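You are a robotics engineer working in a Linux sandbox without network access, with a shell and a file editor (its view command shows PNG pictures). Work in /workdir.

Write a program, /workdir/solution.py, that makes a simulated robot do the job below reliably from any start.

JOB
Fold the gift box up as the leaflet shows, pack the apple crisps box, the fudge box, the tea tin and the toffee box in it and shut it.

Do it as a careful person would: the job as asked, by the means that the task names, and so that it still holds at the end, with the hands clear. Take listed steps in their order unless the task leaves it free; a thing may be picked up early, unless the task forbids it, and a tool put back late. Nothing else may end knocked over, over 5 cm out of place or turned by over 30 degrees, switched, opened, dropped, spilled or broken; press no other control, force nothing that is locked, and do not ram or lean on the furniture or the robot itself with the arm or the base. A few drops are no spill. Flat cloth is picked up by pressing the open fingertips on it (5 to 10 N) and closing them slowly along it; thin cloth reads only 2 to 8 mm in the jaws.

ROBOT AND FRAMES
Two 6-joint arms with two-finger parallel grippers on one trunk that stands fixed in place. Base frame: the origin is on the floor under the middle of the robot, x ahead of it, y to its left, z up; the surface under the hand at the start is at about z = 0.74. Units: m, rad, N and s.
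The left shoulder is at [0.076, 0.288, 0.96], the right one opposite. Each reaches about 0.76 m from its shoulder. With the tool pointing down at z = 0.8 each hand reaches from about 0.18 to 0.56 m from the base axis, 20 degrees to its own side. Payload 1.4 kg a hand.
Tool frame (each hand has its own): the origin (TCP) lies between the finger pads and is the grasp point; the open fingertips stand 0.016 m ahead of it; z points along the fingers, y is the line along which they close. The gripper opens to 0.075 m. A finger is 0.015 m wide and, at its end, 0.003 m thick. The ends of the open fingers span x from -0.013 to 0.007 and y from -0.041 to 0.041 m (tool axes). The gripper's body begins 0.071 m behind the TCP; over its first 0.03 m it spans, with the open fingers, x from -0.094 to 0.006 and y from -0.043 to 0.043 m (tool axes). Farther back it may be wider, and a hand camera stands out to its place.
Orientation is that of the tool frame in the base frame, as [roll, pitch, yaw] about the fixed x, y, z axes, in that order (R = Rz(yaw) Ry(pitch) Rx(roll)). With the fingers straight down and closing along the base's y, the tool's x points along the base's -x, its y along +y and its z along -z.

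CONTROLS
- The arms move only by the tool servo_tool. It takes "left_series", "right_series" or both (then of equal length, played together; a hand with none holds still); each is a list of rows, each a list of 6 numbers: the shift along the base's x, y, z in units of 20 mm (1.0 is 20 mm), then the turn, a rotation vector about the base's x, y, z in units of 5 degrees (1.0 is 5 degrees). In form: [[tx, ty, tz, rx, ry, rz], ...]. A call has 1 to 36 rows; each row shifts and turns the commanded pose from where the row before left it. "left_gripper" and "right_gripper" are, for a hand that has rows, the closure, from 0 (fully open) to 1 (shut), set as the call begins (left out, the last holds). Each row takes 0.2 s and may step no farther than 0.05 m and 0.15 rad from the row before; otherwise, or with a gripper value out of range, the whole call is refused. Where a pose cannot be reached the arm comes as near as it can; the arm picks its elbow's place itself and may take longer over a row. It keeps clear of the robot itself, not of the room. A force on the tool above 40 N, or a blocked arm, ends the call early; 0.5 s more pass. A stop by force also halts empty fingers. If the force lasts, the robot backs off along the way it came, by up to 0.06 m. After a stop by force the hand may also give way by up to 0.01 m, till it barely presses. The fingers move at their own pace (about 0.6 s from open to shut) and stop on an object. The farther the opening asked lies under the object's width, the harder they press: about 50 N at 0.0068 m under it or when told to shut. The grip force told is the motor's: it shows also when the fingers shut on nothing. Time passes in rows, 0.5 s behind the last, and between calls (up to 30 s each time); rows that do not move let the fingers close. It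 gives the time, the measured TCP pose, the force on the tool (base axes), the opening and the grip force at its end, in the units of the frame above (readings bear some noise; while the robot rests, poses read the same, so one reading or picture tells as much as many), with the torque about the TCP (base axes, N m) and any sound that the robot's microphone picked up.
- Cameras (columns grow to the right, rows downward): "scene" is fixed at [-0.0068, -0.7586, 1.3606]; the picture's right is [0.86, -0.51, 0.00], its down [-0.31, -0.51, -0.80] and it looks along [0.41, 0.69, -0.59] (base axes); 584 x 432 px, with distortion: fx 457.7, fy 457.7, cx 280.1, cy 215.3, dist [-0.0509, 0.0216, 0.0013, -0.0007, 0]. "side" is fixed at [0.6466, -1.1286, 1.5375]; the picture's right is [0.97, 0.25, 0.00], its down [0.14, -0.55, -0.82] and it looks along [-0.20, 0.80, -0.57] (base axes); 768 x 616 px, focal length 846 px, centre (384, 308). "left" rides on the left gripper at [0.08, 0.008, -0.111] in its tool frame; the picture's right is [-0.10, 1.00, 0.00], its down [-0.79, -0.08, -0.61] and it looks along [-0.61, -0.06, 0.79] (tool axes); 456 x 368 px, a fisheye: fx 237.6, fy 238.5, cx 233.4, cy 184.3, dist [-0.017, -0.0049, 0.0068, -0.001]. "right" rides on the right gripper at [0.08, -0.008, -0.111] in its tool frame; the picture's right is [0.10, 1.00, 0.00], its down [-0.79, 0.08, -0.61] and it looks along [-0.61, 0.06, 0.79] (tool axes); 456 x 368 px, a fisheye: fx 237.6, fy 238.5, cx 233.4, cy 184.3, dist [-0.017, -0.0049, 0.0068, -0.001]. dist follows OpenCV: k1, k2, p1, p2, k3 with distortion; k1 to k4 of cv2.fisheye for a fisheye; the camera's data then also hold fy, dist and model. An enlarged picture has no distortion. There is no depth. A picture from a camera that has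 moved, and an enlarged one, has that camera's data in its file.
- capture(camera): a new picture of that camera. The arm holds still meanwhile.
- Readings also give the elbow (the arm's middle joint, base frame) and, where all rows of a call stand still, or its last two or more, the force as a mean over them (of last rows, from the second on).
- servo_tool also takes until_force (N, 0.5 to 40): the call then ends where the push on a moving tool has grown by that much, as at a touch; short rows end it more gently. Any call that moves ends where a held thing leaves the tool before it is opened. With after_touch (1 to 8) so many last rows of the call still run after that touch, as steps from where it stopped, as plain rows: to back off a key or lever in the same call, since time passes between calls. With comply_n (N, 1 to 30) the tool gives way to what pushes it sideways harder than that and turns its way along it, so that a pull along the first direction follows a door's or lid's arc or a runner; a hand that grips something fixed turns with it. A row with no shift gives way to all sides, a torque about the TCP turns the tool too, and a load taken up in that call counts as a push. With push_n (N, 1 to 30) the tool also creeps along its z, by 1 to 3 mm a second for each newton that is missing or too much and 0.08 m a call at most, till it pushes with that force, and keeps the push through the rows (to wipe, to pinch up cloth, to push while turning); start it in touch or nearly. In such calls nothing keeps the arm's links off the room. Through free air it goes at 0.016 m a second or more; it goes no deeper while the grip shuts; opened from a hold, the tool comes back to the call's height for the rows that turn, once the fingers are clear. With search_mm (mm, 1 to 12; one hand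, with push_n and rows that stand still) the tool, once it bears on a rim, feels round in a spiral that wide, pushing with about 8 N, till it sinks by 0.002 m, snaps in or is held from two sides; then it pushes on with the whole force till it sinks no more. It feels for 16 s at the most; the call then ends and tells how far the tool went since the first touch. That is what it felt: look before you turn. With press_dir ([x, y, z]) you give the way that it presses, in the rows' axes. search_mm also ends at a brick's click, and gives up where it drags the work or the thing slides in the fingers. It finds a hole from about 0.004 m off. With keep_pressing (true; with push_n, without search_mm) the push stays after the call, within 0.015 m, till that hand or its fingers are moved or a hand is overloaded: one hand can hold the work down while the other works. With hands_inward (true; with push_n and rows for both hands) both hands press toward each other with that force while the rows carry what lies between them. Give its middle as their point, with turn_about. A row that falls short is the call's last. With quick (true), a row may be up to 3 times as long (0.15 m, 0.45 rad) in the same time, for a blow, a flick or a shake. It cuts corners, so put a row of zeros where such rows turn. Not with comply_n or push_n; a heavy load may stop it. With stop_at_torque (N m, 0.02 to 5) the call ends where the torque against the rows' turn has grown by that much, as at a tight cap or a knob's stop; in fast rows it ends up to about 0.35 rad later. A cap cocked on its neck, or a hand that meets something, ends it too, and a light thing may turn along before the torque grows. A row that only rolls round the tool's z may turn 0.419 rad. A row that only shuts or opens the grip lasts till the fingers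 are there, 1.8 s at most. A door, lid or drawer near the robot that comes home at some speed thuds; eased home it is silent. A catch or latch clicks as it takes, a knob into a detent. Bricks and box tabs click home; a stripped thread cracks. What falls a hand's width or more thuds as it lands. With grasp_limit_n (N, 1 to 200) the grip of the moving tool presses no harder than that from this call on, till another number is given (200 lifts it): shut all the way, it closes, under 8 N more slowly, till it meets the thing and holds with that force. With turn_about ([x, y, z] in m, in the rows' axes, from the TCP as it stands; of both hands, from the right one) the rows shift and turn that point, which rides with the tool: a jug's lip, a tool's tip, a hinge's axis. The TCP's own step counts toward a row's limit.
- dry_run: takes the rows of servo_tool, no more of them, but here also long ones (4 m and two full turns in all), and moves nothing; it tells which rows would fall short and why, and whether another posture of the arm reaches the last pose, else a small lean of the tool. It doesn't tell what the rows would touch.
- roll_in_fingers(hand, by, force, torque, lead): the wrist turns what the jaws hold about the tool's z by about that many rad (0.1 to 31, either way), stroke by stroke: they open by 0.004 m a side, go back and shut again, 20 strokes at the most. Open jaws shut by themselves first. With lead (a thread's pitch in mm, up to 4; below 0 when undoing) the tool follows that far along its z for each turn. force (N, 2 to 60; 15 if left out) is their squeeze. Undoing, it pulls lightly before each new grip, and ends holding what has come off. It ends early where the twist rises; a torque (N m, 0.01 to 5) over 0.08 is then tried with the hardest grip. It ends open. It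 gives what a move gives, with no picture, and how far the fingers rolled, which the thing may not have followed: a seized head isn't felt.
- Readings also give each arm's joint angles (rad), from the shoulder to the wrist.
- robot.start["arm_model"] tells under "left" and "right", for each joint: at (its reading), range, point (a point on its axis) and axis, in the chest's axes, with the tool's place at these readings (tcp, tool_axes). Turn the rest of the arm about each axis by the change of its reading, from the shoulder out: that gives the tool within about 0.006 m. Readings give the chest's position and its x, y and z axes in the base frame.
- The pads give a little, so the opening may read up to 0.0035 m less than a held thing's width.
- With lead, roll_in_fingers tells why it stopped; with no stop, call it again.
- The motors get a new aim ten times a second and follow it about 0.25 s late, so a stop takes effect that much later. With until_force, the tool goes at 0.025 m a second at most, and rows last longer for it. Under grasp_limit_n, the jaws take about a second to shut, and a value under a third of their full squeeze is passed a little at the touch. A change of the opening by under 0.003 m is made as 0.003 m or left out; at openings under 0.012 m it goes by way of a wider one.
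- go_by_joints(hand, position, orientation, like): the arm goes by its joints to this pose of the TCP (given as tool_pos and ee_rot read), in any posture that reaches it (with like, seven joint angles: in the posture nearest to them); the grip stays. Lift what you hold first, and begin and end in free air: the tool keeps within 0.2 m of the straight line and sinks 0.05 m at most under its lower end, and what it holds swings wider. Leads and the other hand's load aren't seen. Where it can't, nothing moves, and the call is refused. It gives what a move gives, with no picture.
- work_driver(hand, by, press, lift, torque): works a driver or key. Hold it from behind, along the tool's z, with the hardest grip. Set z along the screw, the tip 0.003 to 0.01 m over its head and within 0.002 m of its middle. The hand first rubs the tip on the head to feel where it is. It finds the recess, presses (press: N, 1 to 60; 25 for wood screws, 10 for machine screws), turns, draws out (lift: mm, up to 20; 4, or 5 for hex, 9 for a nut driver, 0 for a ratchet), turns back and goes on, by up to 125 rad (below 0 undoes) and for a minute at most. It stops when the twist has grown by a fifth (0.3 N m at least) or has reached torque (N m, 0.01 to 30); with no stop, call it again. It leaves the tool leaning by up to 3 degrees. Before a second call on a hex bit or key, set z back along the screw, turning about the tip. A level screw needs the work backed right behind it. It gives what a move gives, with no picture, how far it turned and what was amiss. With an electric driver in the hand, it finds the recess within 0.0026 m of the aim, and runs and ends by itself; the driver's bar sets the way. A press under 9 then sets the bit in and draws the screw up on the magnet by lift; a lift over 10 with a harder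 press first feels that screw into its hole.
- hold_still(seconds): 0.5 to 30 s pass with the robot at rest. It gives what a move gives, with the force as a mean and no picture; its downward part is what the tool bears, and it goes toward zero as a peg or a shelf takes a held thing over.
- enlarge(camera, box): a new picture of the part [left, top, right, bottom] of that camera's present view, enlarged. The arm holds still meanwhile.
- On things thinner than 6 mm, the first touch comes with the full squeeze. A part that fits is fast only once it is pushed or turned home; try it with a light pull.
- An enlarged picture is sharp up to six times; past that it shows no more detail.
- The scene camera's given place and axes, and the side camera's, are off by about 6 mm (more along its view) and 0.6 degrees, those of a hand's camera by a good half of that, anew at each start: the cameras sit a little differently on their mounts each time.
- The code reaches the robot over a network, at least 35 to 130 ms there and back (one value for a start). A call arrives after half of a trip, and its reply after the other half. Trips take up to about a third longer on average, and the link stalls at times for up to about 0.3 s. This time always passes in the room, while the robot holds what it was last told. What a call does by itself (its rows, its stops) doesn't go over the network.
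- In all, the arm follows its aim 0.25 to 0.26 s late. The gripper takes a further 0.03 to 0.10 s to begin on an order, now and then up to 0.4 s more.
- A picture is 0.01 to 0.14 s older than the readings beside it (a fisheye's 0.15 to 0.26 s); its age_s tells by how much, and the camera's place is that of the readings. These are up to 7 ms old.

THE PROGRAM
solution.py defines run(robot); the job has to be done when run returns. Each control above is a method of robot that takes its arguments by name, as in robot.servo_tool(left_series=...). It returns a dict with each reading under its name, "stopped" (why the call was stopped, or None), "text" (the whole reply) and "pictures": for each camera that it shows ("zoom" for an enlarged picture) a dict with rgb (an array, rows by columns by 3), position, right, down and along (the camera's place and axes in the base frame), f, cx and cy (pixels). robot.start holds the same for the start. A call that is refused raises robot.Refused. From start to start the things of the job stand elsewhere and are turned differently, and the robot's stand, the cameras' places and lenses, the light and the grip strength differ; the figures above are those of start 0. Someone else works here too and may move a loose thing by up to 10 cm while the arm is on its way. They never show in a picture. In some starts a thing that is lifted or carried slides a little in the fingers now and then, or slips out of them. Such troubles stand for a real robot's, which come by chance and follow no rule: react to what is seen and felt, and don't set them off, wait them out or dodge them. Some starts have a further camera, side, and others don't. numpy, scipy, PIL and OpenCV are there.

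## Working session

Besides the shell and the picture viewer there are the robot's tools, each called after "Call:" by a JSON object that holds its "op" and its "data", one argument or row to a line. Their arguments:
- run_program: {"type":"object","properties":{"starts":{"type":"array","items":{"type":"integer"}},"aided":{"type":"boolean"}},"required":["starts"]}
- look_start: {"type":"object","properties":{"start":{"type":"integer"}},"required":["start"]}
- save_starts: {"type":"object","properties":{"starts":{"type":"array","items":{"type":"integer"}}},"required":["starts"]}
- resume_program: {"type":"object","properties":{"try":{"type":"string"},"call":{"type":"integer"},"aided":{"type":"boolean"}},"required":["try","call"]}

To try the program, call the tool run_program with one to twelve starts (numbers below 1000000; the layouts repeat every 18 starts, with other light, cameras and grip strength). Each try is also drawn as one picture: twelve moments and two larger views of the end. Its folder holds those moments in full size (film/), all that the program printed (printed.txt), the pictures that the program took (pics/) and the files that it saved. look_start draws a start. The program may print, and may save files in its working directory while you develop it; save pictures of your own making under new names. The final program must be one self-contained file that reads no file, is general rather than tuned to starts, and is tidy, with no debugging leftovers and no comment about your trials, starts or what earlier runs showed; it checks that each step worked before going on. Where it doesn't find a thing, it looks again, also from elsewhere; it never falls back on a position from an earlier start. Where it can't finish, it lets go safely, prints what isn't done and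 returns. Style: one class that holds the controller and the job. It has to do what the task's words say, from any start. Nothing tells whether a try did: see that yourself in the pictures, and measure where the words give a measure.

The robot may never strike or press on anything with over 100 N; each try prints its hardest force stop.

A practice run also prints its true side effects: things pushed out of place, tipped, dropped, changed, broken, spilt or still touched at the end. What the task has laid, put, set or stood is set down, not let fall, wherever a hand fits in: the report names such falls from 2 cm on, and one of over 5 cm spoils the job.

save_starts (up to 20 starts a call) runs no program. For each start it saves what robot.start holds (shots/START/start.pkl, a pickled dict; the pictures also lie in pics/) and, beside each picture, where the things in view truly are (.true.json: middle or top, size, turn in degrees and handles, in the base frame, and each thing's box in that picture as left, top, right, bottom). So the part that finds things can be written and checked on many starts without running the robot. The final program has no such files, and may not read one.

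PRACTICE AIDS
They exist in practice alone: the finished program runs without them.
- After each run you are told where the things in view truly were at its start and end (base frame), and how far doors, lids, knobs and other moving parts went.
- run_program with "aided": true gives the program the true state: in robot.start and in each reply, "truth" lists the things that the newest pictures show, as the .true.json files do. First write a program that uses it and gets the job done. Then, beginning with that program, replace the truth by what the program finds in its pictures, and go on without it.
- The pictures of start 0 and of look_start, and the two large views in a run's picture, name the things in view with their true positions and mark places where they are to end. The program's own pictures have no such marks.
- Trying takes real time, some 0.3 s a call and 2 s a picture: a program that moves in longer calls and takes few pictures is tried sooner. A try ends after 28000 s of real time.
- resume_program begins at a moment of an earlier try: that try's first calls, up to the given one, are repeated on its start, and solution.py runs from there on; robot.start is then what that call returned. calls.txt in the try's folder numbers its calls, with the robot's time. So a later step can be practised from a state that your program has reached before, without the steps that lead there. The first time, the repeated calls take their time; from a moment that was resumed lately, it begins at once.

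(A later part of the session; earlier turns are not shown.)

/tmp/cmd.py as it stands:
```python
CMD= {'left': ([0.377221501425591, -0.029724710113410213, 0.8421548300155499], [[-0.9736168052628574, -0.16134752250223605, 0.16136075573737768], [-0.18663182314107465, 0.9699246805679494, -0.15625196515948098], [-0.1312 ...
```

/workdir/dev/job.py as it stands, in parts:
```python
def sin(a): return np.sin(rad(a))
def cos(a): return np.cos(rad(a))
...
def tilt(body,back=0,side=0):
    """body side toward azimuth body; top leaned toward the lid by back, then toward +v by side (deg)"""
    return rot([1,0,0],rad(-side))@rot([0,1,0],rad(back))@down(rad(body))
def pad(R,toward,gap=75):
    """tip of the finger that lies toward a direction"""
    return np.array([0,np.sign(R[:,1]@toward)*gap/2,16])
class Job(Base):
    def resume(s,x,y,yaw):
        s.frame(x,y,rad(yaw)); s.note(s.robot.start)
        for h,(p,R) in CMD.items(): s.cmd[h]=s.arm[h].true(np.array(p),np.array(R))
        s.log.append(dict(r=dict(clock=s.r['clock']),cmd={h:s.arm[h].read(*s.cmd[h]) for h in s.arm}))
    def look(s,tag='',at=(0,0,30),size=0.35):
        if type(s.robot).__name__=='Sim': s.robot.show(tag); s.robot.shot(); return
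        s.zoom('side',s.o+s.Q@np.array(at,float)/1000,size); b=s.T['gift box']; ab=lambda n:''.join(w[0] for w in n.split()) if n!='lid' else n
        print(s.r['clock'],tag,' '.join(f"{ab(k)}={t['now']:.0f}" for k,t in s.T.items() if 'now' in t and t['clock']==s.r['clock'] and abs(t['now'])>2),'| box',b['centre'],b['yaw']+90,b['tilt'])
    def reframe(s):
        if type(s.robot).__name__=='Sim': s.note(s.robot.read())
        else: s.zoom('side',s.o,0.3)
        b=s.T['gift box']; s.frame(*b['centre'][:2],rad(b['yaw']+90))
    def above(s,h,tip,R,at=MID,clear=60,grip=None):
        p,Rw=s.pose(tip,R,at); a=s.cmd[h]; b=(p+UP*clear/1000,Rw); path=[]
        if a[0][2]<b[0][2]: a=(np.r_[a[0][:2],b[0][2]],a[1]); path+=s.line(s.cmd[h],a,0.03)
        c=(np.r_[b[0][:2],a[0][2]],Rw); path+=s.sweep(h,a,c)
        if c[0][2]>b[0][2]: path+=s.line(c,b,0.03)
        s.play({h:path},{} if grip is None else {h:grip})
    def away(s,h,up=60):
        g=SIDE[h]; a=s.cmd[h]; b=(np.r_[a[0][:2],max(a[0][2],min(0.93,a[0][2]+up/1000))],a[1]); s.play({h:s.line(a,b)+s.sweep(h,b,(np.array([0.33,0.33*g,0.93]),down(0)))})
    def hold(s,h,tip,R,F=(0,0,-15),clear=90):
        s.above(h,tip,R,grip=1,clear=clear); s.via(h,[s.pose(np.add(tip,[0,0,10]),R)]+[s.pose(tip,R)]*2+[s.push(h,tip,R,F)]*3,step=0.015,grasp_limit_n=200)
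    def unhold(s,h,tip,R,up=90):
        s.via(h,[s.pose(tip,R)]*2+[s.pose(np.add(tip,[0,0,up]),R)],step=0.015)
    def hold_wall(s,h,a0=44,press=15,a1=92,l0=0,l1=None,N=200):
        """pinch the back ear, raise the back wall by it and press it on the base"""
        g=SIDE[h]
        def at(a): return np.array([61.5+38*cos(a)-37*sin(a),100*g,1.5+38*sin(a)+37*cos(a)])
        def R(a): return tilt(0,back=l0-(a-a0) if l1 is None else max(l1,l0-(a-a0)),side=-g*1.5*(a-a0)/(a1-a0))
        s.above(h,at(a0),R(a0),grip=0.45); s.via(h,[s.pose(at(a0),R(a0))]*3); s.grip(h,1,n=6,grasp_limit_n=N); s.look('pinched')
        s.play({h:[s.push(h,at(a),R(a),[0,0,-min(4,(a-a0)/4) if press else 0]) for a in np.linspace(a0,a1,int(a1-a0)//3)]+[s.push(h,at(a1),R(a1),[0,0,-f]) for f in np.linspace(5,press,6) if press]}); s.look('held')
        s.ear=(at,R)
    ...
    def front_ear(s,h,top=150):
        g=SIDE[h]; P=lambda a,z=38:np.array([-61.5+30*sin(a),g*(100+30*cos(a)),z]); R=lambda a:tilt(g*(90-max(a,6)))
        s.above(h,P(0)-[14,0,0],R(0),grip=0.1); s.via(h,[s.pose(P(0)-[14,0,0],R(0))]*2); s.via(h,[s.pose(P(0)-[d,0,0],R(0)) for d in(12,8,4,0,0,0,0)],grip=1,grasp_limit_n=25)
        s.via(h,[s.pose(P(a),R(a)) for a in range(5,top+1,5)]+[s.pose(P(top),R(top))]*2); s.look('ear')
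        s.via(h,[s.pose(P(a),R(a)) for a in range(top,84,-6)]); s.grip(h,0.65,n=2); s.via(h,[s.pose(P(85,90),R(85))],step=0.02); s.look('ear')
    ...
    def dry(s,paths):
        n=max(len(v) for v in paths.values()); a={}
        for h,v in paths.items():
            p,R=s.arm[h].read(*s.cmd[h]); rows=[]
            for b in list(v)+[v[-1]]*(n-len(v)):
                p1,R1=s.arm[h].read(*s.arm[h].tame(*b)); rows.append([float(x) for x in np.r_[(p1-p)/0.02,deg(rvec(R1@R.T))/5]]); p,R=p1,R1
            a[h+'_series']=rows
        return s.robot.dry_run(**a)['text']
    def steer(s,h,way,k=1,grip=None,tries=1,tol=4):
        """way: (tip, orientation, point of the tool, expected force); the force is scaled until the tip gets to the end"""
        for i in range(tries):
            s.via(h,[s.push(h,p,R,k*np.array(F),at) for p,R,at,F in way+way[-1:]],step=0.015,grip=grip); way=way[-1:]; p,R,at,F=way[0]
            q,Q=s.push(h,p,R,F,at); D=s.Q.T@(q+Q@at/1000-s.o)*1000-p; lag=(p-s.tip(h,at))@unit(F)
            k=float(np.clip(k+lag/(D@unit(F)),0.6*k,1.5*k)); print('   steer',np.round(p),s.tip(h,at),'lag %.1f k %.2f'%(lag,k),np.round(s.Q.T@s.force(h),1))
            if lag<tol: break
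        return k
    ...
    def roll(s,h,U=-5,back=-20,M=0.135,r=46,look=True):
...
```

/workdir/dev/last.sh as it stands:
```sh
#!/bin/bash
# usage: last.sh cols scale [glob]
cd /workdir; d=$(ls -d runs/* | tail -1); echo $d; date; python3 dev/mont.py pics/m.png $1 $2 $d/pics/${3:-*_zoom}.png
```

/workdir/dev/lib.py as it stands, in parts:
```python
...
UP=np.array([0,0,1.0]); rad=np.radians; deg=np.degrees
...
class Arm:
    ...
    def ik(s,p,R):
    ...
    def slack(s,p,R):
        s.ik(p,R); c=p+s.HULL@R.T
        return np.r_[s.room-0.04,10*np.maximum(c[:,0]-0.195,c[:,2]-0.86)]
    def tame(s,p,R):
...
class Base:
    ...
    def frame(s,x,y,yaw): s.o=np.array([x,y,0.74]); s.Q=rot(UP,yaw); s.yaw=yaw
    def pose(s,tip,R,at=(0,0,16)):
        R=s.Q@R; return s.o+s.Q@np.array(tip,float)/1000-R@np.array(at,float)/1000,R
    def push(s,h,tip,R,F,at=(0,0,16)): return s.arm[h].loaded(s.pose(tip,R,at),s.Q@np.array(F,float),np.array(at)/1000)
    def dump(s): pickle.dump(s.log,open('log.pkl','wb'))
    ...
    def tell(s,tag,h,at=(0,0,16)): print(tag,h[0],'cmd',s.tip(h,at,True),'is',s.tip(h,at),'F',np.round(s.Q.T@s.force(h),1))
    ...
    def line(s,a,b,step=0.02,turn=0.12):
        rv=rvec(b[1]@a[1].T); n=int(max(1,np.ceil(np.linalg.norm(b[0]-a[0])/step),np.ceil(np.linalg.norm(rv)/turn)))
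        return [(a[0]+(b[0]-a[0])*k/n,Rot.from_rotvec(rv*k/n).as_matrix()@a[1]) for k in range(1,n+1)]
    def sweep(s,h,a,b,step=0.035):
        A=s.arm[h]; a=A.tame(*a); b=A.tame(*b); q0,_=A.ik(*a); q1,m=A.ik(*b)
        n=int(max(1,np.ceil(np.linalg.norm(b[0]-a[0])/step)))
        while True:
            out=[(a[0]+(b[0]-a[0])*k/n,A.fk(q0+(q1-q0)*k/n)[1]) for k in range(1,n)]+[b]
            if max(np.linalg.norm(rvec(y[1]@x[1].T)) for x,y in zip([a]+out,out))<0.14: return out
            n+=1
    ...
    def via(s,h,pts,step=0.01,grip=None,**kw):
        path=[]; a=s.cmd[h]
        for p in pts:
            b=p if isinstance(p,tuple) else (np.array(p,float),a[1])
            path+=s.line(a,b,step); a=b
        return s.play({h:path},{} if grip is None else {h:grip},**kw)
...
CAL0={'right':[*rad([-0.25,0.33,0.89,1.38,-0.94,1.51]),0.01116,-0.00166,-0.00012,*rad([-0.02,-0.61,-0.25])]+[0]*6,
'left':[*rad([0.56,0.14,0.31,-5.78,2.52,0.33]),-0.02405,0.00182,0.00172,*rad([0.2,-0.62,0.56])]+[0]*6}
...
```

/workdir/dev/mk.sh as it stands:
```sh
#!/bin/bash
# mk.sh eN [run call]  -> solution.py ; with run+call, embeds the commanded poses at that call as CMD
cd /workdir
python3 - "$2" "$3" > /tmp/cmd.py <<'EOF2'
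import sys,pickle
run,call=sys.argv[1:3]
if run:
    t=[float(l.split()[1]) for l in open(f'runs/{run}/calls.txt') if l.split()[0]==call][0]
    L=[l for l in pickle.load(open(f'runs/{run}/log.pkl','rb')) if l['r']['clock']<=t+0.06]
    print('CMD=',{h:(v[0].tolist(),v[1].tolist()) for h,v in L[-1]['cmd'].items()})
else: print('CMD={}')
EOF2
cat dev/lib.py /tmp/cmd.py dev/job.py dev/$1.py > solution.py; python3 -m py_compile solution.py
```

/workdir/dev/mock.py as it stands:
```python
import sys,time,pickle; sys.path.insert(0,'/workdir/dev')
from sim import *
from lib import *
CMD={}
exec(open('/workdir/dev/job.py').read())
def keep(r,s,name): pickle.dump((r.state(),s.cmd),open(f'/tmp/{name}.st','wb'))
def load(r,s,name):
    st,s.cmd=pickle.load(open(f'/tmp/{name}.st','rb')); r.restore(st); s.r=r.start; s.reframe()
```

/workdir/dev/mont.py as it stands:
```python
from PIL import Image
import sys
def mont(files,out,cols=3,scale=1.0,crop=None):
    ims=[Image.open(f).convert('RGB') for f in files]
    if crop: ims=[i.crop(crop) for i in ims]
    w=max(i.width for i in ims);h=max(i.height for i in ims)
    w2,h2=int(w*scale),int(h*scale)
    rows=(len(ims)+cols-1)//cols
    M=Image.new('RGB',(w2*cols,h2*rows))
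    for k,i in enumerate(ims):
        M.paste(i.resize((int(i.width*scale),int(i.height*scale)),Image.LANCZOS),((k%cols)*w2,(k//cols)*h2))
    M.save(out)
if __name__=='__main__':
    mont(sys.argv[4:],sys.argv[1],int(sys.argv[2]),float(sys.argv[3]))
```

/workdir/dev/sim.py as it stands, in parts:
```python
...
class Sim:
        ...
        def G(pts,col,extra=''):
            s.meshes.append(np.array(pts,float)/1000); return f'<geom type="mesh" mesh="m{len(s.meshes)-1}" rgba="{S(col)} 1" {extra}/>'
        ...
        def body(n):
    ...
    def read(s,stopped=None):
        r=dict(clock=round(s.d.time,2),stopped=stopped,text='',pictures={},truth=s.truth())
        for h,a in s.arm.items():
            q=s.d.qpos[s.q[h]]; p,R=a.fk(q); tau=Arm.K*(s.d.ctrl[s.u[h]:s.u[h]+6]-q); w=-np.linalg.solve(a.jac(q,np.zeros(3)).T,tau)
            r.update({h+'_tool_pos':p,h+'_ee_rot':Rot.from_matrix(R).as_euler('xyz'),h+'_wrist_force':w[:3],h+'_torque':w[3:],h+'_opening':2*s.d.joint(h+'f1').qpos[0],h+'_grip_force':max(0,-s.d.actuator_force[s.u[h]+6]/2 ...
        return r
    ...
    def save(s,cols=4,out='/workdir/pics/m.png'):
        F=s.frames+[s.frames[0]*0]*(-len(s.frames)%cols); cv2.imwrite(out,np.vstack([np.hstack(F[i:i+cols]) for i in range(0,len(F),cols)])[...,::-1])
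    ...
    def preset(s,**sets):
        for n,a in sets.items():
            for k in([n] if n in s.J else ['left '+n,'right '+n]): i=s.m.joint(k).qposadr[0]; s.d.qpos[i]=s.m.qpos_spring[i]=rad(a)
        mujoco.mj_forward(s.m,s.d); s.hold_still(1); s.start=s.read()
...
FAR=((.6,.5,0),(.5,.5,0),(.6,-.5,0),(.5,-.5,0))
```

```bash
cd /workdir
cat >> dev/job.py <<'EOF'
    def overfold(s,h,V,a0,M=0.25,l=25,r=45,body=90):
        """the near pad lifts the front wall from a0 and lays it over on the base"""
        out=np.array([-1.,0,0]); H=np.array([-61.5,V,1.5]); e=lambda a:out*cos(a)+UP*sin(a); R=lambda l:tilt(body,back=-l); at=lambda gap:pad(R(0),out,gap)
        def W(a):
            if a<90-l:
                d=min(np.interp(a,[10,40],[11,62-r]),62*sin(a)/cos(l)); return H+62*e(a)+1.5*e(a-90)-d*e(90-l),R(l),at(40),M/0.062/sin(a+l+5)*e(175-l)
            return H+r*e(a)+2*e(a-90),R(np.interp(a,[90,150],[l,14])),at(40),M*1000/r*e(a+90)
        P=H+80*out; s.above(h,P,R(l),at(40),grip=1-40/75); s.via(h,[s.pose(P,R(l),at(40))]+[s.push(h,P-1.5*UP,R(l),-2*UP,at(40))]*2,step=0.015); s.tell('down',h,at(40)); k=1
        for A in(np.arange(a0,46,5),np.arange(50,91,8),np.arange(98,131,8),np.arange(138,171,8)):
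            k=s.steer(h,[W(a) for a in A],k,tries=2,tol=8); s.look('fold',(-40,V,40),0.3)
        p,Q,t,F=W(176); s.via(h,[s.push(h,p,Q,k*F-4*UP,t)]*3); s.tell('flat',h,t); s.look('flat',(-40,V,40),0.3)
        s.via(h,[s.push(h,p,Q,F*k*max(0,(a-95)/81),t) for a in range(170,79,-10) for p,Q,t,F in[W(a)]]+[s.pose(H+25*out+50*UP,R(l),t),s.pose(H+35*out+90*UP,R(l),t)],step=0.02); s.look('free',(-40,V,40),0.3)
EOF
cat > /tmp/t.py <<'EOF'
exec(open('/workdir/dev/mock.py').read())
r=Sim((.385,-.098,7.8),FAR); r.preset(**{'back wall':30,'front wall':11,'back ear':80}); r.view=dict(az=-100,el=20,size=0.36,at=(-.04,-.05,.07))
s=Job(r); s.frame(.385,-.098,rad(7.8)); s.away('left'); s.away('right')
H=([28,15,4],tilt(0,side=22)); s.hold('left',*H,F=(0,0,-22)); s.reframe(); s.overfold('right',-50,11); print(r.hits); r.save(3)
EOF
python3 /tmp/t.py | sed 's/lbe=80//;s/rbe=80//'
```

```text
tamed right 16.5 19
down r cmd [-147.5  -48.3    3.2] is [-146.1  -48.4    4.4] F [-2.6 -0.2  1.7]
   steer [-102.  -50.   26.] [-101.   -47.    25.2] lag -0.7 k 0.98 [-5.4  1.  -4.3]
21.5 fold fw=41 bw=28   | box [385.0, -98.0] 8.0 0.0
   steer [-64. -50.  46.] [-93.9 -58.8  34.5] lag 30.4 k 1.47 [-14.3  -0.7  -0.6]
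   steer [-64. -50.  46.] [-89.1 -59.8  34.7] lag 25.6 k 2.16 [-14.   -0.9  -2.7]
24.7 fold fw=36 bw=28   | box [403.0, -99.0] 12.8 0.0
   steer [-34. -50.  37.] [-76.6 -55.9  20.6] lag 21.8 k 3.25 [-20.9  -2.5   4.3]
   steer [-34. -50.  37.] [-68.8 -55.   16.7] lag 13.4 k 4.16 [-21.7  -2.6   3.2]
27.7 fold fw=16 bw=28   | box [437.0, -87.0] 13.7 0.0
   steer [-18. -50.  11.] [-69.5 -42.1   0.5] lag -1.6 k 3.95 [-23.1  -5.   27.3]
30.6 fold bw=28   | box [457.0, -83.0] 11.2 0.0
flat r cmd [-73.  -53.5 -36.8] is [-69.1 -42.    0.4] F [-20.3  -3.5  33.8]
32.3 flat bw=28   | box [458.0, -84.0] 10.5 0.0
36.4 free fw=15 bw=28   | box [397.0, -100.0] 7.5 0.0
{('left5', 'rightf-1'): (20.8, np.float64(26.9)), ('left5', 'right5'): (27.0, np.float64(25.4))}
```

View /workdir/pics/m.png

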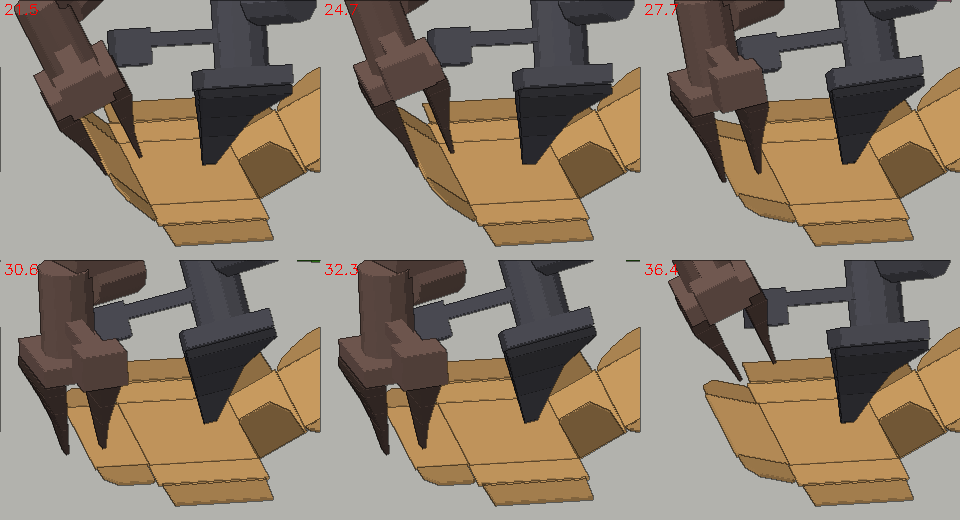

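```bash
cd /workdir && cat >> dev/mock.py <<'EOF'
class Gap:
    """distances between the hands, and from a hand to the card, for static poses"""
    def __init__(c,r):
        c.r=r; m=r.m; nm=[m.body(m.geom_bodyid[g]).name for g in range(m.ngeom)]; c.nm=nm; c.d=mujoco.MjData(m); c.d.qpos[:]=r.d.qpos
        c.G={h:[g for g,n in enumerate(nm) if n.startswith(h) and ' ' not in n] for h in('left','right')}; c.card=[g for g,n in enumerate(nm) if n in r.P]
    def put(c,h,pose,gap=0):
        A=c.r.arm[h]; q,mg=A.ik(*pose); c.d.qpos[c.r.q[h]]=q
        for g in(1,-1): c.d.joint(f'{h}f{g}').qpos=gap/2000
        return A.slack(*pose).min()
    def dist(c,a,b,skip=()):
        mujoco.mj_kinematics(c.r.m,c.d); X=c.d.geom_xpos; rb=c.r.m.geom_rbound; best=(0.06,None)
        for i in a:
            for j in b:
                if np.linalg.norm(X[i]-X[j])-rb[i]-rb[j]>best[0] or c.nm[j] in skip: continue
                t=mujoco.mj_geomDistance(c.r.m,c.d,i,j,0.06,None)
                if t<best[0]: best=(t,(c.nm[i],c.nm[j]))
        return round(best[0]*1000),best[1]
EOF
cat > /tmp/t.py <<'EOF'
exec(open('/workdir/dev/mock.py').read())
import itertools
bx=(.385,-.03,0)
r=Sim(bx,FAR); r.preset(**{'back wall':33,'front wall':11,'back ear':80}); s=Job(r); s.frame(bx[0],bx[1],rad(bx[2])); c=Gap(r); res=[]
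As=[]
for uA,vA,bo,ba,si in itertools.product([25],[20],[-120,-90,-60,-30,0,30,60],[-10,0,10,20],[10,20,30,40]):
    P=s.pose([uA,vA,4],tilt(bo,ba,si))
    if c.put('left',P)>0 and c.dist(c.G['left'],c.card,['base'])[0]>5: As.append(((uA,vA,bo,ba,si),P))
print(len(As))
for V,bo,l,si in itertools.product([-45],[-70,-45,0,90,120,140],[15,25],[0,-15,-30]):
    R=tilt(bo,-l,si); Bs=[r.arm['right'].tame(*s.pose([u,V,z],R)) for u,z in((-105,22),(-62,46),(-30,34),(-17,8))]
    if c.put('right',s.pose([-30,V,34],R))<0: continue
    for k,P in As:
        c.put('left',P); m=60
        for B in Bs:
            c.put('right',B); m=min(m,c.dist(c.G['left'],c.G['right'])[0])
            if m<10: break
        res.append((m,k,(V,bo,l,si)))
res.sort(key=lambda x:-x[0])
for bo in[-70,-45,0,90,120,140]:
  for si in(0,-15,-30):
    print([x for x in res if x[2][1]==bo and x[2][3]==si][:2])
EOF
python3 /tmp/t.py
```

```text
25
[(60, (25, 20, -60, 20, 30), (-45, -70, 25, 0)), (55, (25, 20, -60, 20, 30), (-45, -70, 15, 0))]
[(60, (25, 20, -60, 20, 30), (-45, -70, 15, -15)), (60, (25, 20, -60, 20, 30), (-45, -70, 25, -15))]
[(60, (25, 20, -90, 20, 30), (-45, -70, 15, -30)), (60, (25, 20, -60, 20, 30), (-45, -70, 15, -30))]
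[(55, (25, 20, -60, 20, 30), (-45, -45, 25, 0)), (43, (25, 20, -60, 20, 30), (-45, -45, 15, 0))]
[(60, (25, 20, -60, 20, 30), (-45, -45, 15, -15)), (60, (25, 20, -60, 20, 30), (-45, -45, 25, -15))]
[(60, (25, 20, -60, 20, 30), (-45, -45, 15, -30)), (60, (25, 20, -30, -10, 20), (-45, -45, 15, -30))]
[(17, (25, 20, -60, 20, 30), (-45, 0, 25, 0)), (17, (25, 20, 0, 0, 20), (-45, 0, 25, 0))]
[(39, (25, 20, 0, 0, 20), (-45, 0, 25, -15)), (38, (25, 20, 0, 0, 20), (-45, 0, 15, -15))]
[(60, (25, 20, 0, -10, 20), (-45, 0, 25, -30)), (60, (25, 20, 0, 0, 20), (-45, 0, 25, -30))]
[(32, (25, 20, -60, 20, 30), (-45, 90, 25, 0)), (15, (25, 20, -60, 10, 20), (-45, 90, 25, 0))]
[(49, (25, 20, -60, 20, 30), (-45, 90, 25, -15)), (35, (25, 20, -60, 20, 30), (-45, 90, 15, -15))]
[(60, (25, 20, -60, 20, 30), (-45, 90, 25, -30)), (51, (25, 20, -60, 20, 30), (-45, 90, 15, -30))]
[(59, (25, 20, -60, 20, 30), (-45, 120, 25, 0)), (54, (25, 20, -60, 20, 30), (-45, 120, 15, 0))]
[(60, (25, 20, -60, 20, 30), (-45, 120, 15, -15)), (60, (25, 20, -60, 20, 30), (-45, 120, 25, -15))]
[(60, (25, 20, -60, 20, 30), (-45, 120, 15, -30)), (60, (25, 20, -90, 20, 30), (-45, 120, 25, -30))]
[(55, (25, 20, -60, 20, 30), (-45, 140, 15, 0)), (41, (25, 20, -60, 20, 30), (-45, 140, 25, 0))]
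[(60, (25, 20, -60, 20, 30), (-45, 140, 15, -15)), (60, (25, 20, -60, 20, 30), (-45, 140, 25, -15))]
[(60, (25, 20, -60, 20, 30), (-45, 140, 15, -30)), (60, (25, 20, -90, 20, 30), (-45, 140, 25, -30))]
```

```bash
cd /workdir && sed -i 's/def overfold(s,h,V,a0,M=0.25,l=25,r=45,body=90)/def overfold(s,h,V,a0,M=0.25,l=25,r=45,body=112,side=-12)/; s/R=lambda l:tilt(body,back=-l); at=lambda gap:pad(R(0),out,gap)/R=lambda l:tilt(body,-l,side); at=lambda gap:pad(R(0),out,gap)+[4,0,0]/' dev/job.py && cat > /tmp/t.py <<'EOF'
exec(open('/workdir/dev/mock.py').read())
r=Sim((.385,-.098,7.8),FAR); r.preset(**{'back wall':30,'front wall':11,'back ear':80}); r.view=dict(az=-100,el=20,size=0.36,at=(-.04,-.05,.07))
s=Job(r); s.frame(.385,-.098,rad(7.8)); s.away('left'); s.away('right')
H=([22,20,4],tilt(-60,12,28)); s.hold('left',*H,F=(0,0,-22)); s.reframe(); s.overfold('right',-40,11); print(r.hits); r.save(3)
EOF
python3 /tmp/t.py | sed 's/lbe=80//;s/rbe=80//'
```

```text
tamed right 16.9 36
down r cmd [-152.2  -34.6    4.3] is [-145.9  -30.2    6.4] F [-2.4  0.5  2.1]
   steer [-102.  -40.   26.] [-113.1  -40.6   20.6] lag 12.1 k 1.33 [-7.8  1.1 -1.4]
   steer [-102.  -40.   26.] [-110.6  -43.8   22.2] lag 9.1 k 1.57 [-8.9  0.4 -1.1]
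23.8 fold fw=20 bw=28   | box [394.0, -104.0] 10.7 0.0
   steer [-64. -40.  46.] [ -7.4 -24.1  87.5] lag -56.1 k 0.94 [-2.1  0.2  0.3]
26.1 fold fw=32 bw=28   | box [406.0, -105.0] 13.7 0.0
   steer [-34. -40.  37.] [-14.3 -35.6  44.6] lag -10.5 k 0.57 [-2.4  0.1  0.3]
28.0 fold fw=32 bw=28   | box [406.0, -105.0] 13.7 0.0
   steer [-18. -40.  11.] [-25.7 -42.3   6. ] lag -3.8 k 0.34 [-1.9  0.4  0.8]
29.7 fold fw=32 bw=28   | box [406.0, -105.0] 13.7 0.0
flat r cmd [-36.3 -45.4  -6.1] is [-26.9 -42.4   3.8] F [-2.9 -0.   6.8]
31.0 flat fw=32 bw=28   | box [406.0, -105.0] 13.7 0.0
34.5 free fw=32 bw=28   | box [406.0, -105.0] 13.7 0.0
{}
```

View /workdir/pics/m.png

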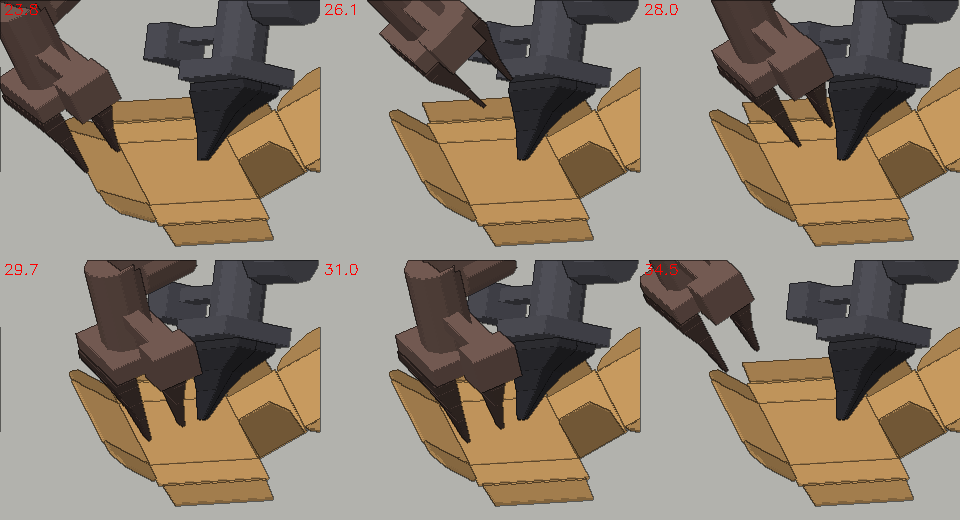

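```bash
cd /workdir && cat >> dev/job.py <<'EOF'
    def overfold(s,h,V,M=0.25,r=45,body=95,side=-15,gap=28):
        """the near fingertip lays the upright front wall over on the base"""
        out=np.array([-1.,0,0]); H=np.array([-61.5,V,1.5]); e=lambda a:out*cos(a)+UP*sin(a); R=tilt(body,-10,side); t=pad(R,out,gap)
        W=lambda a:(H+r*e(a)+2*e(a-90),R,t,M*1000/r*e(a+90))
        s.via(h,[s.push(h,H+z*e(80)+2*out,tilt(90+(body-90)*z/r,-10*z/r,side*z/r),[4,0,0],t) for z in(5,15,25,35,r)],grip=1-gap/75,step=0.012); s.tell('risen',h,t); s.look('risen',(-40,V,40),0.3); k=1
        for A in(np.arange(88,121,8),np.arange(128,169,8)):
            k=s.steer(h,[W(a) for a in A],k,tries=2,tol=8); s.look('fold',(-40,V,40),0.3)
        p,Q,t,F=W(176); s.via(h,[s.push(h,p,Q,k*F-4*UP,t)]*3); s.tell('flat',h,t); s.look('flat',(-40,V,40),0.3)
        s.via(h,[s.push(h,p,Q,F*k*max(0,(a-95)/81),t) for a in range(170,79,-10) for p,Q,t,F in[W(a)]]+[s.pose(H+18*out+50*UP,R,t),s.pose(H+22*out+90*UP,R,t)],step=0.02); s.look('free',(-40,V,40),0.3)
EOF
cat > dev/e22.py <<'EOF'
def run(robot,cal=CAL0):
    s=Job(robot,cal); s.resume(.389,-.097,6.4); s.tell('B','right'); s.tell('A','left')
    H=([22,22,4],tilt(-60,12,28)); print(s.dry({'left':s.sweep('left',s.cmd['left'],s.pose(H[0]+90*UP,H[1]))[-30:]+s.line(s.pose(H[0]+90*UP,H[1]),s.pose(*H))})[:400])
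    s.hold('left',*H,F=(-3,0,-22)); s.tell('A','left'); s.reframe(); s.dump(); s.overfold('right',-42); s.dump()
EOF
bash dev/mk.sh e22 025_start0 109
```

```text
(no output)
```

Call:
{"op": "resume_program", "data": {
  "try": "025_start0",
  "call": 109,
  "aided": true
}}

```text
start 0: the program ran to its end; ended at 210 s after 16 calls; force stops 0; side effects: gift box is still touched; picture: runs/029_start0/film.png
truly, at the start (base frame, m): gift box middle [0.342, -0.112, 0.741], turned -74.0 degrees; apple crisps box middle [0.467, 0.264, 0.755], turned 56.0 degrees; gift box inside top [0.346, -0.111, 0.743], turned -74.0 degrees; fudge box middle [0.469, 0.147, 0.753], turned 85.0 degrees; tea tin middle [0.338, -0.477, 0.756], turned -158.0 degrees; toffee box middle [0.572, -0.274, 0.752], turned 176.0 degrees; gift box left wall top middle [0.296, 0.052, 0.741], turned to 0.0 degrees (shut 90.0, open 0.0); gift box left inner wall middle [0.287, 0.085, 0.741], turned to 0.0 degrees (shut 90.0, open 0.0); gift box left outer wall middle [0.306, 0.018, 0.741], turned to 0.0 degrees (shut 90.0, open 0.0); gift box left back ear middle [0.396, 0.036, 0.741], turned to 0.0 degrees (shut 90.0, open 0.0); gift box left front ear middle [0.219, -0.014, 0.741], turned to -0.0 degrees (shut 90.0, open 0.0); gift box right front ear middle [0.287, -0.259, 0.741], turned to -0.0 degrees (shut 90.0, open 0.0); gift box right outer wall middle [0.378, -0.242, 0.741], turned to 0.0 degrees (shut 90.0, open 0.0); gift box left lid wing middle [0.489, 0.049, 0.741], turned to 0.0 degrees (shut 90.0, open 0.0); gift box right wall top middle [0.387, -0.275, 0.741], turned to 0.0 degrees (shut 90.0, open 0.0); gift box back wall middle [0.431, -0.087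, 0.741], turned to -0.0 degrees (shut 90.0, open 0.0)
truly, at the end (base frame, m): gift box middle [0.393, -0.097, 0.741], turned -82.0 degrees; apple crisps box middle [0.467, 0.264, 0.755], turned 56.0 degrees; gift box inside top [0.397, -0.097, 0.743], turned -82.0 degrees; fudge box middle [0.469, 0.147, 0.753], turned 85.0 degrees; tea tin middle [0.338, -0.477, 0.756], turned -158.0 degrees; toffee box middle [0.572, -0.274, 0.752], turned 176.0 degrees; gift box back wall middle [0.481, -0.084, 0.757], turned to 29.4 degrees (shut 90.0, open 0.0); gift box front wall middle [0.33, -0.106, 0.773], turned to 86.3 degrees (shut 90.0, open 0.0); gift box left back ear middle [0.451, 0.018, 0.78], turned to 77.1 degrees (shut 90.0, open 0.0); gift box left outer wall middle [0.373, 0.036, 0.742], turned to 0.0 degrees (shut 90.0, open 0.0); gift box right front ear middle [0.333, -0.23, 0.771], turned to -33.7 degrees (shut 90.0, open 0.0); gift box left front ear middle [0.297, 0.013, 0.771], turned to -33.7 degrees (shut 90.0, open 0.0); gift box left wall top middle [0.368, 0.071, 0.742], turned to 0.0 degrees (shut 90.0, open 0.0); gift box right back ear middle [0.481, -0.187, 0.78], turned to 85.5 degrees (shut 90.0, open 0.0); gift box lid middle [0.56, -0.073, 0.801], turned to -0.6 degrees (shut 90.0, open 0.0); gift box right outer wall middle [0.412, -0.231, 0.742], turned to 0.0 degrees (shut 90.0, open 0.0)
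truly, parts that move: gift box left wall top turns from 90 (shut) to 0 (open) degrees: 0 at the start, 0 to 0 on the way, 0 at the end; gift box left inner wall turns from 90 (shut) to 0 (open) degrees: 0 at the start, 0 to 0 on the way, 0 at the end; gift box left outer wall turns from 90 (shut) to 0 (open) degrees: 0 at the start, 0 to 0 on the way, 0 at the end; gift box left back ear turns from 90 (shut) to 0 (open) degrees: 0 at the start, 0 to 77.1 on the way, 77.1 at the end; gift box left front ear turns from 90 (shut) to 0 (open) degrees: -0 at the start, -54.5 to -0 on the way, -33.7 at the end; gift box right front ear turns from 90 (shut) to 0 (open) degrees: -0 at the start, -54.5 to -0 on the way, -33.7 at the end; gift box right outer wall turns from 90 (shut) to 0 (open) degrees: 0 at the start, 0 to 0 on the way, 0 at the end; gift box left lid wing turns from 90 (shut) to 0 (open) degrees: 0 at the start, 0 to 0 on the way, 0 at the end
B r cmd [-76.  -47.3  -8.9] is [-60.9 -44.8   1.1] F [-1.4  0.1  5.8]
A l cmd [-11.  430.9 174. ] is [-12.  430.8 170.8] F [ 1.1 -0.6  0.3]
every row is in reach
A l cmd [-22.8  88.8 -80. ] is [20.2 28.5  3.3] F [ 2.6  0.1 20.9]
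TEXT 198.8 ['right hand out of reach, approached as far as the arm can: row 6 (row 6: the arm would meet the other arm; short by 0.011 m and 0.035 rad)']
risen r cmd [-63.2 -44.9   6.4] is [-63.2 -44.9   6.4] F [-3.9 -1.1 -0.1]
198.8 risen fw=82 rbe=86 bw=30 lbe=77 | box [0.389, -0.097, 0.741] 6.0 0
   steer [-41. -42.  41.] [-33.8 -41.4  35. ] lag -9.2 k 0.63 [-4.9 -1.4  1.3]
201.5 fold fw=119 rbe=86 bw=29 lbe=77 | box [0.393, -0.097, 0.741] 8.0 0
   steer [-18. -42.  13.] [-23.5 -40.5  23.5] lag 11.6 k 0.94 [-7.5 -2.  16.4]
   steer [-18. -42.  13.] [-22.6 -40.4  22.1] lag 10.1 k 1.41 [-5.6 -2.3 17.2]
204.6 fold fw=145 rfe=-24 rbe=86 bw=29 lfe=-24 lbe=77 | box [0.393, -0.097, 0.741] 8.0 0
flat r cmd [-47.2 -53.8 -14.9] is [-20.8 -39.8  16.8] F [-5.6 -1.8 22.8]
206.5 flat fw=155 rfe=-54 rbe=86 bw=29 lfe=-54 lbe=77 | box [0.393, -0.097, 0.741] 8.0 0
210.2 free fw=86 rfe=-34 rbe=86 bw=29 lfe=-34 lbe=77 | box [0.393, -0.097, 0.741] 8.0 0
```

```bash
cd /workdir && bash dev/last.sh 3 0.55; cat runs/029_start0/calls.txt | tail -17 | cut -c1-100
```

```text
runs/029_start0
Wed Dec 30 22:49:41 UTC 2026
109 188.9 s enlarge
110 189.1 s dry_run
111 192.6 s servo_tool
112 196.8 s servo_tool
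113 196.9 s capture
114 197.0 s enlarge
115 198.8 s servo_tool
116 198.9 s enlarge
117 201.5 s servo_tool
118 201.6 s enlarge
119 203.6 s servo_tool
120 204.6 s servo_tool
121 204.7 s enlarge
122 206.5 s servo_tool
123 206.5 s enlarge
124 210.2 s servo_tool
125 210.2 s enlarge
```

View /workdir/pics/m.png

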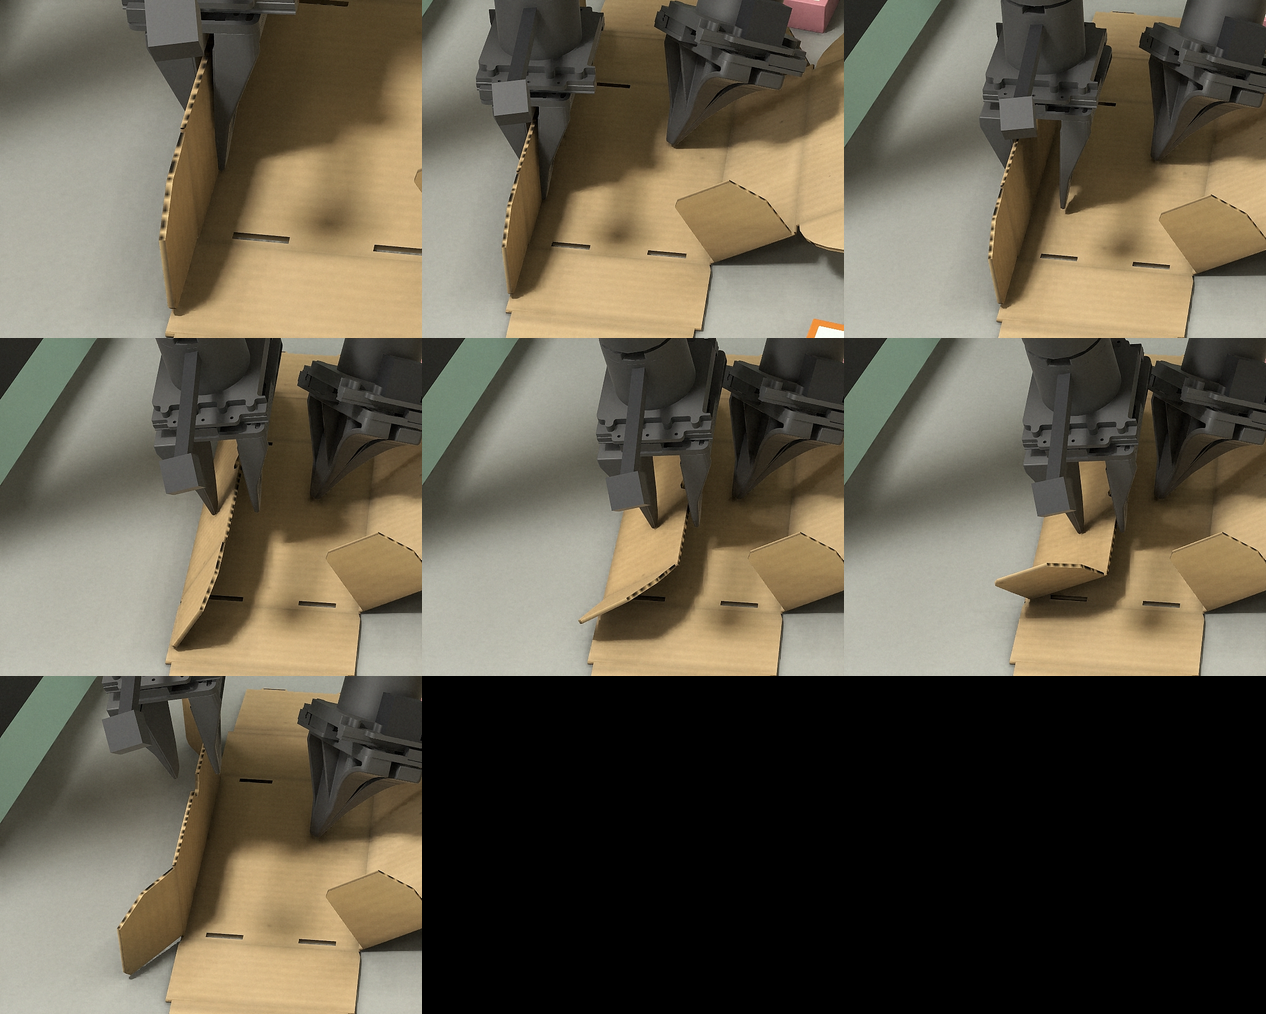

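```bash
cd /workdir
python3 - <<'EOF'
s=open('/workdir/dev/job.py').read()
s=s.replace("def at(a): return np.array([61.5+38*cos(a)-37*sin(a),100*g,1.5+38*sin(a)+37*cos(a)])","def at(a): return np.array([61.5+28*cos(a)-30*sin(a),(100+e)*g,1.5+28*sin(a)+30*cos(a)])")
s=s.replace("def hold_wall(s,h,a0=44,press=15,a1=92,l0=0,l1=None,N=200):","def hold_wall(s,h,a0=44,press=15,a1=92,l0=0,l1=None,N=200,e=0):")
open('/workdir/dev/job.py','w').write(s)
EOF
cat > dev/e23.py <<'EOF'
def run(robot,cal=CAL0):
    s=Job(robot,cal); s.resume(.393,-.097,8)
    s.front_ear('right',158); s.away('right'); s.unhold('left',[22,22,4],tilt(-60,12,28)); s.away('left'); s.reframe(); s.dump()
    H=([5,-55,4],tilt(0,back=-8,side=-22)); s.hold('right',*H); s.reframe(); s.front_ear('left',158); s.reframe(); s.dump()
    s.hold_wall('left',29,14,92,8); s.tell('held','left'); s.unhold('right',*H); s.away('right'); s.look('held'); s.dump()
EOF
bash dev/mk.sh e23 029_start0 125
```

```text
(no output)
```

Call:
{"op": "resume_program", "data": {
  "try": "029_start0",
  "call": 125,
  "aided": true
}}

```text
start 0: the program ran to its end; ended at 284 s after 36 calls; force stops 0; side effects: gift box left side is still touched; gift box left front ear is still touched; picture: runs/030_start0/film.png
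truly, at the start (base frame, m): gift box middle [0.342, -0.112, 0.741], turned -74.0 degrees; apple crisps box middle [0.467, 0.264, 0.755], turned 56.0 degrees; gift box inside top [0.346, -0.111, 0.743], turned -74.0 degrees; fudge box middle [0.469, 0.147, 0.753], turned 85.0 degrees; tea tin middle [0.338, -0.477, 0.756], turned -158.0 degrees; toffee box middle [0.572, -0.274, 0.752], turned 176.0 degrees; gift box left wall top middle [0.296, 0.052, 0.741], turned to 0.0 degrees (shut 90.0, open 0.0); gift box left inner wall middle [0.287, 0.085, 0.741], turned to 0.0 degrees (shut 90.0, open 0.0); gift box left outer wall middle [0.306, 0.018, 0.741], turned to 0.0 degrees (shut 90.0, open 0.0); gift box left back ear middle [0.396, 0.036, 0.741], turned to 0.0 degrees (shut 90.0, open 0.0); gift box left front ear middle [0.219, -0.014, 0.741], turned to -0.0 degrees (shut 90.0, open 0.0); gift box right front ear middle [0.287, -0.259, 0.741], turned to -0.0 degrees (shut 90.0, open 0.0); gift box right outer wall middle [0.378, -0.242, 0.741], turned to 0.0 degrees (shut 90.0, open 0.0); gift box left lid wing middle [0.489, 0.049, 0.741], turned to 0.0 degrees (shut 90.0, open 0.0); gift box right wall top middle [0.387, -0.275, 0.741], turned to 0.0 degrees (shut 90.0, open 0.0); gift box back wall middle [0.431, -0.087, 0.741], turned to -0.0 degrees (shut 90.0, open 0.0)
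truly, at the end (base frame, m): gift box middle [0.389, -0.102, 0.741], turned -75.0 degrees; apple crisps box middle [0.467, 0.264, 0.755], turned 56.0 degrees; gift box inside top [0.393, -0.101, 0.743], turned -75.0 degrees; fudge box middle [0.469, 0.147, 0.753], turned 85.0 degrees; tea tin middle [0.338, -0.477, 0.756], turned -158.0 degrees; toffee box middle [0.572, -0.274, 0.752], turned 176.0 degrees; gift box left outer wall middle [0.354, 0.028, 0.741], turned to -0.0 degrees (shut 90.0, open 0.0); gift box left front ear middle [0.327, -0.024, 0.775], turned to 108.5 degrees (shut 90.0, open 0.0); gift box left back ear middle [0.433, 0.024, 0.778], turned to 67.3 degrees (shut 90.0, open 0.0); gift box left wall top middle [0.345, 0.062, 0.742], turned to 0.1 degrees (shut 90.0, open 0.0); gift box left inner wall middle [0.336, 0.095, 0.742], turned to 0.0 degrees (shut 90.0, open 0.0); gift box back wall middle [0.475, -0.079, 0.757], turned to 29.4 degrees (shut 90.0, open 0.0); gift box front wall middle [0.325, -0.119, 0.772], turned to 82.1 degrees (shut 90.0, open 0.0); gift box left lid wing middle [0.523, 0.053, 0.802], turned to 0.0 degrees (shut 90.0, open 0.0); gift box right front ear middle [0.378, -0.214, 0.775], turned to 78.9 degrees (shut 90.0, open 0.0); gift box lid middle [0.552, -0.058, 0.801], turned to -0.6 degrees (shut 90.0, open 0.0)
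truly, parts that move: gift box left wall top turns from 90 (shut) to 0 (open) degrees: 0 at the start, 0 to 0.1 on the way, 0.1 at the end; gift box left inner wall turns from 90 (shut) to 0 (open) degrees: 0 at the start, 0 to 0 on the way, 0 at the end; gift box left outer wall turns from 90 (shut) to 0 (open) degrees: 0 at the start, 0 to 0.1 on the way, -0 at the end; gift box left back ear turns from 90 (shut) to 0 (open) degrees: 0 at the start, 0 to 77.1 on the way, 67.3 at the end; gift box left front ear turns from 90 (shut) to 0 (open) degrees: -0 at the start, -54.5 to 133.2 on the way, 108.5 at the end; gift box right front ear turns from 90 (shut) to 0 (open) degrees: -0 at the start, -54.5 to 150.3 on the way, 78.9 at the end; gift box right outer wall turns from 90 (shut) to 0 (open) degrees: 0 at the start, 0 to 0.3 on the way, 0.2 at the end; gift box left lid wing turns from 90 (shut) to 0 (open) degrees: 0 at the start, 0 to 0 on the way, 0 at the end
227.2 ear bw=29 fw=89 lbe=77 rfe=150 lfe=-34 rbe=86 | box [0.392, -0.1, 0.741] 13.0 0
233.0 ear bw=29 fw=86 lbe=77 rfe=79 lfe=-34 rbe=86 | box [0.392, -0.1, 0.741] 13.0 0
tamed left 248.5 24
tamed left 251.8 24
tamed left 253.8 24
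tamed left 256.5 22
TEXT 263.3 ['left hand out of reach, approached as far as the arm can: row 31 (row 31: the arm would meet the other arm; short by 0.003 m and 0.087 rad)']
263.3 ear bw=29 fw=89 lbe=77 rfe=79 lfe=133 rbe=84 | box [0.389, -0.102, 0.741] 15.0 0
TEXT 264.2 ['left hand out of reach, approached as far as the arm can: row 1 (row 1: the arm would meet the other arm; short by 0.002 m and 0.122 rad)']
267.4 ear bw=29 fw=84 lbe=77 rfe=79 lfe=70 rbe=84 | box [0.389, -0.102, 0.741] 15.0 0
TEXT 268.9 ['left hand out of reach, approached as far as the arm can: row 4 (row 4: joint 4 at its end (1 is at the shoulder); short by 0.022 m and 0.087 rad)']
TEXT 270.1 ['left hand out of reach, approached as far as the arm can: row 3 (row 3: joint 4 at its end (1 is at the shoulder); short by 0.01 m and 0.017 rad)']
272.3 pinched bw=29 fw=84 lbe=77 rfe=79 lfe=70 rbe=84 | box [0.389, -0.102, 0.741] 15.0 0
tamed left 272.3 22
278.9 held bw=29 fw=82 lbe=67 rfe=79 lfe=108 rbe=84 | box [0.389, -0.102, 0.741] 15.0 0
held l cmd [ -6.2 138.2 -27.5] is [ 20.7 109.5   5. ] F [ 0.7  3.4 12. ]
284.0 held bw=29 fw=82 lbe=67 rfe=79 lfe=108 | box [0.389, -0.102, 0.741] 15.0 0
```

```bash
cd /workdir && bash dev/last.sh 4 0.42; tail -12 runs/030_start0/calls.txt | cut -c1-100
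```

```text
runs/030_start0
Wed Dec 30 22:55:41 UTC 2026
150 267.4 s servo_tool
151 267.4 s enlarge
152 267.5 s enlarge
153 268.9 s servo_tool
154 270.1 s servo_tool
155 272.3 s servo_tool
156 272.4 s enlarge
157 278.9 s servo_tool
158 279.0 s enlarge
159 281.6 s servo_tool
160 284.0 s servo_tool
161 284.1 s enlarge
```

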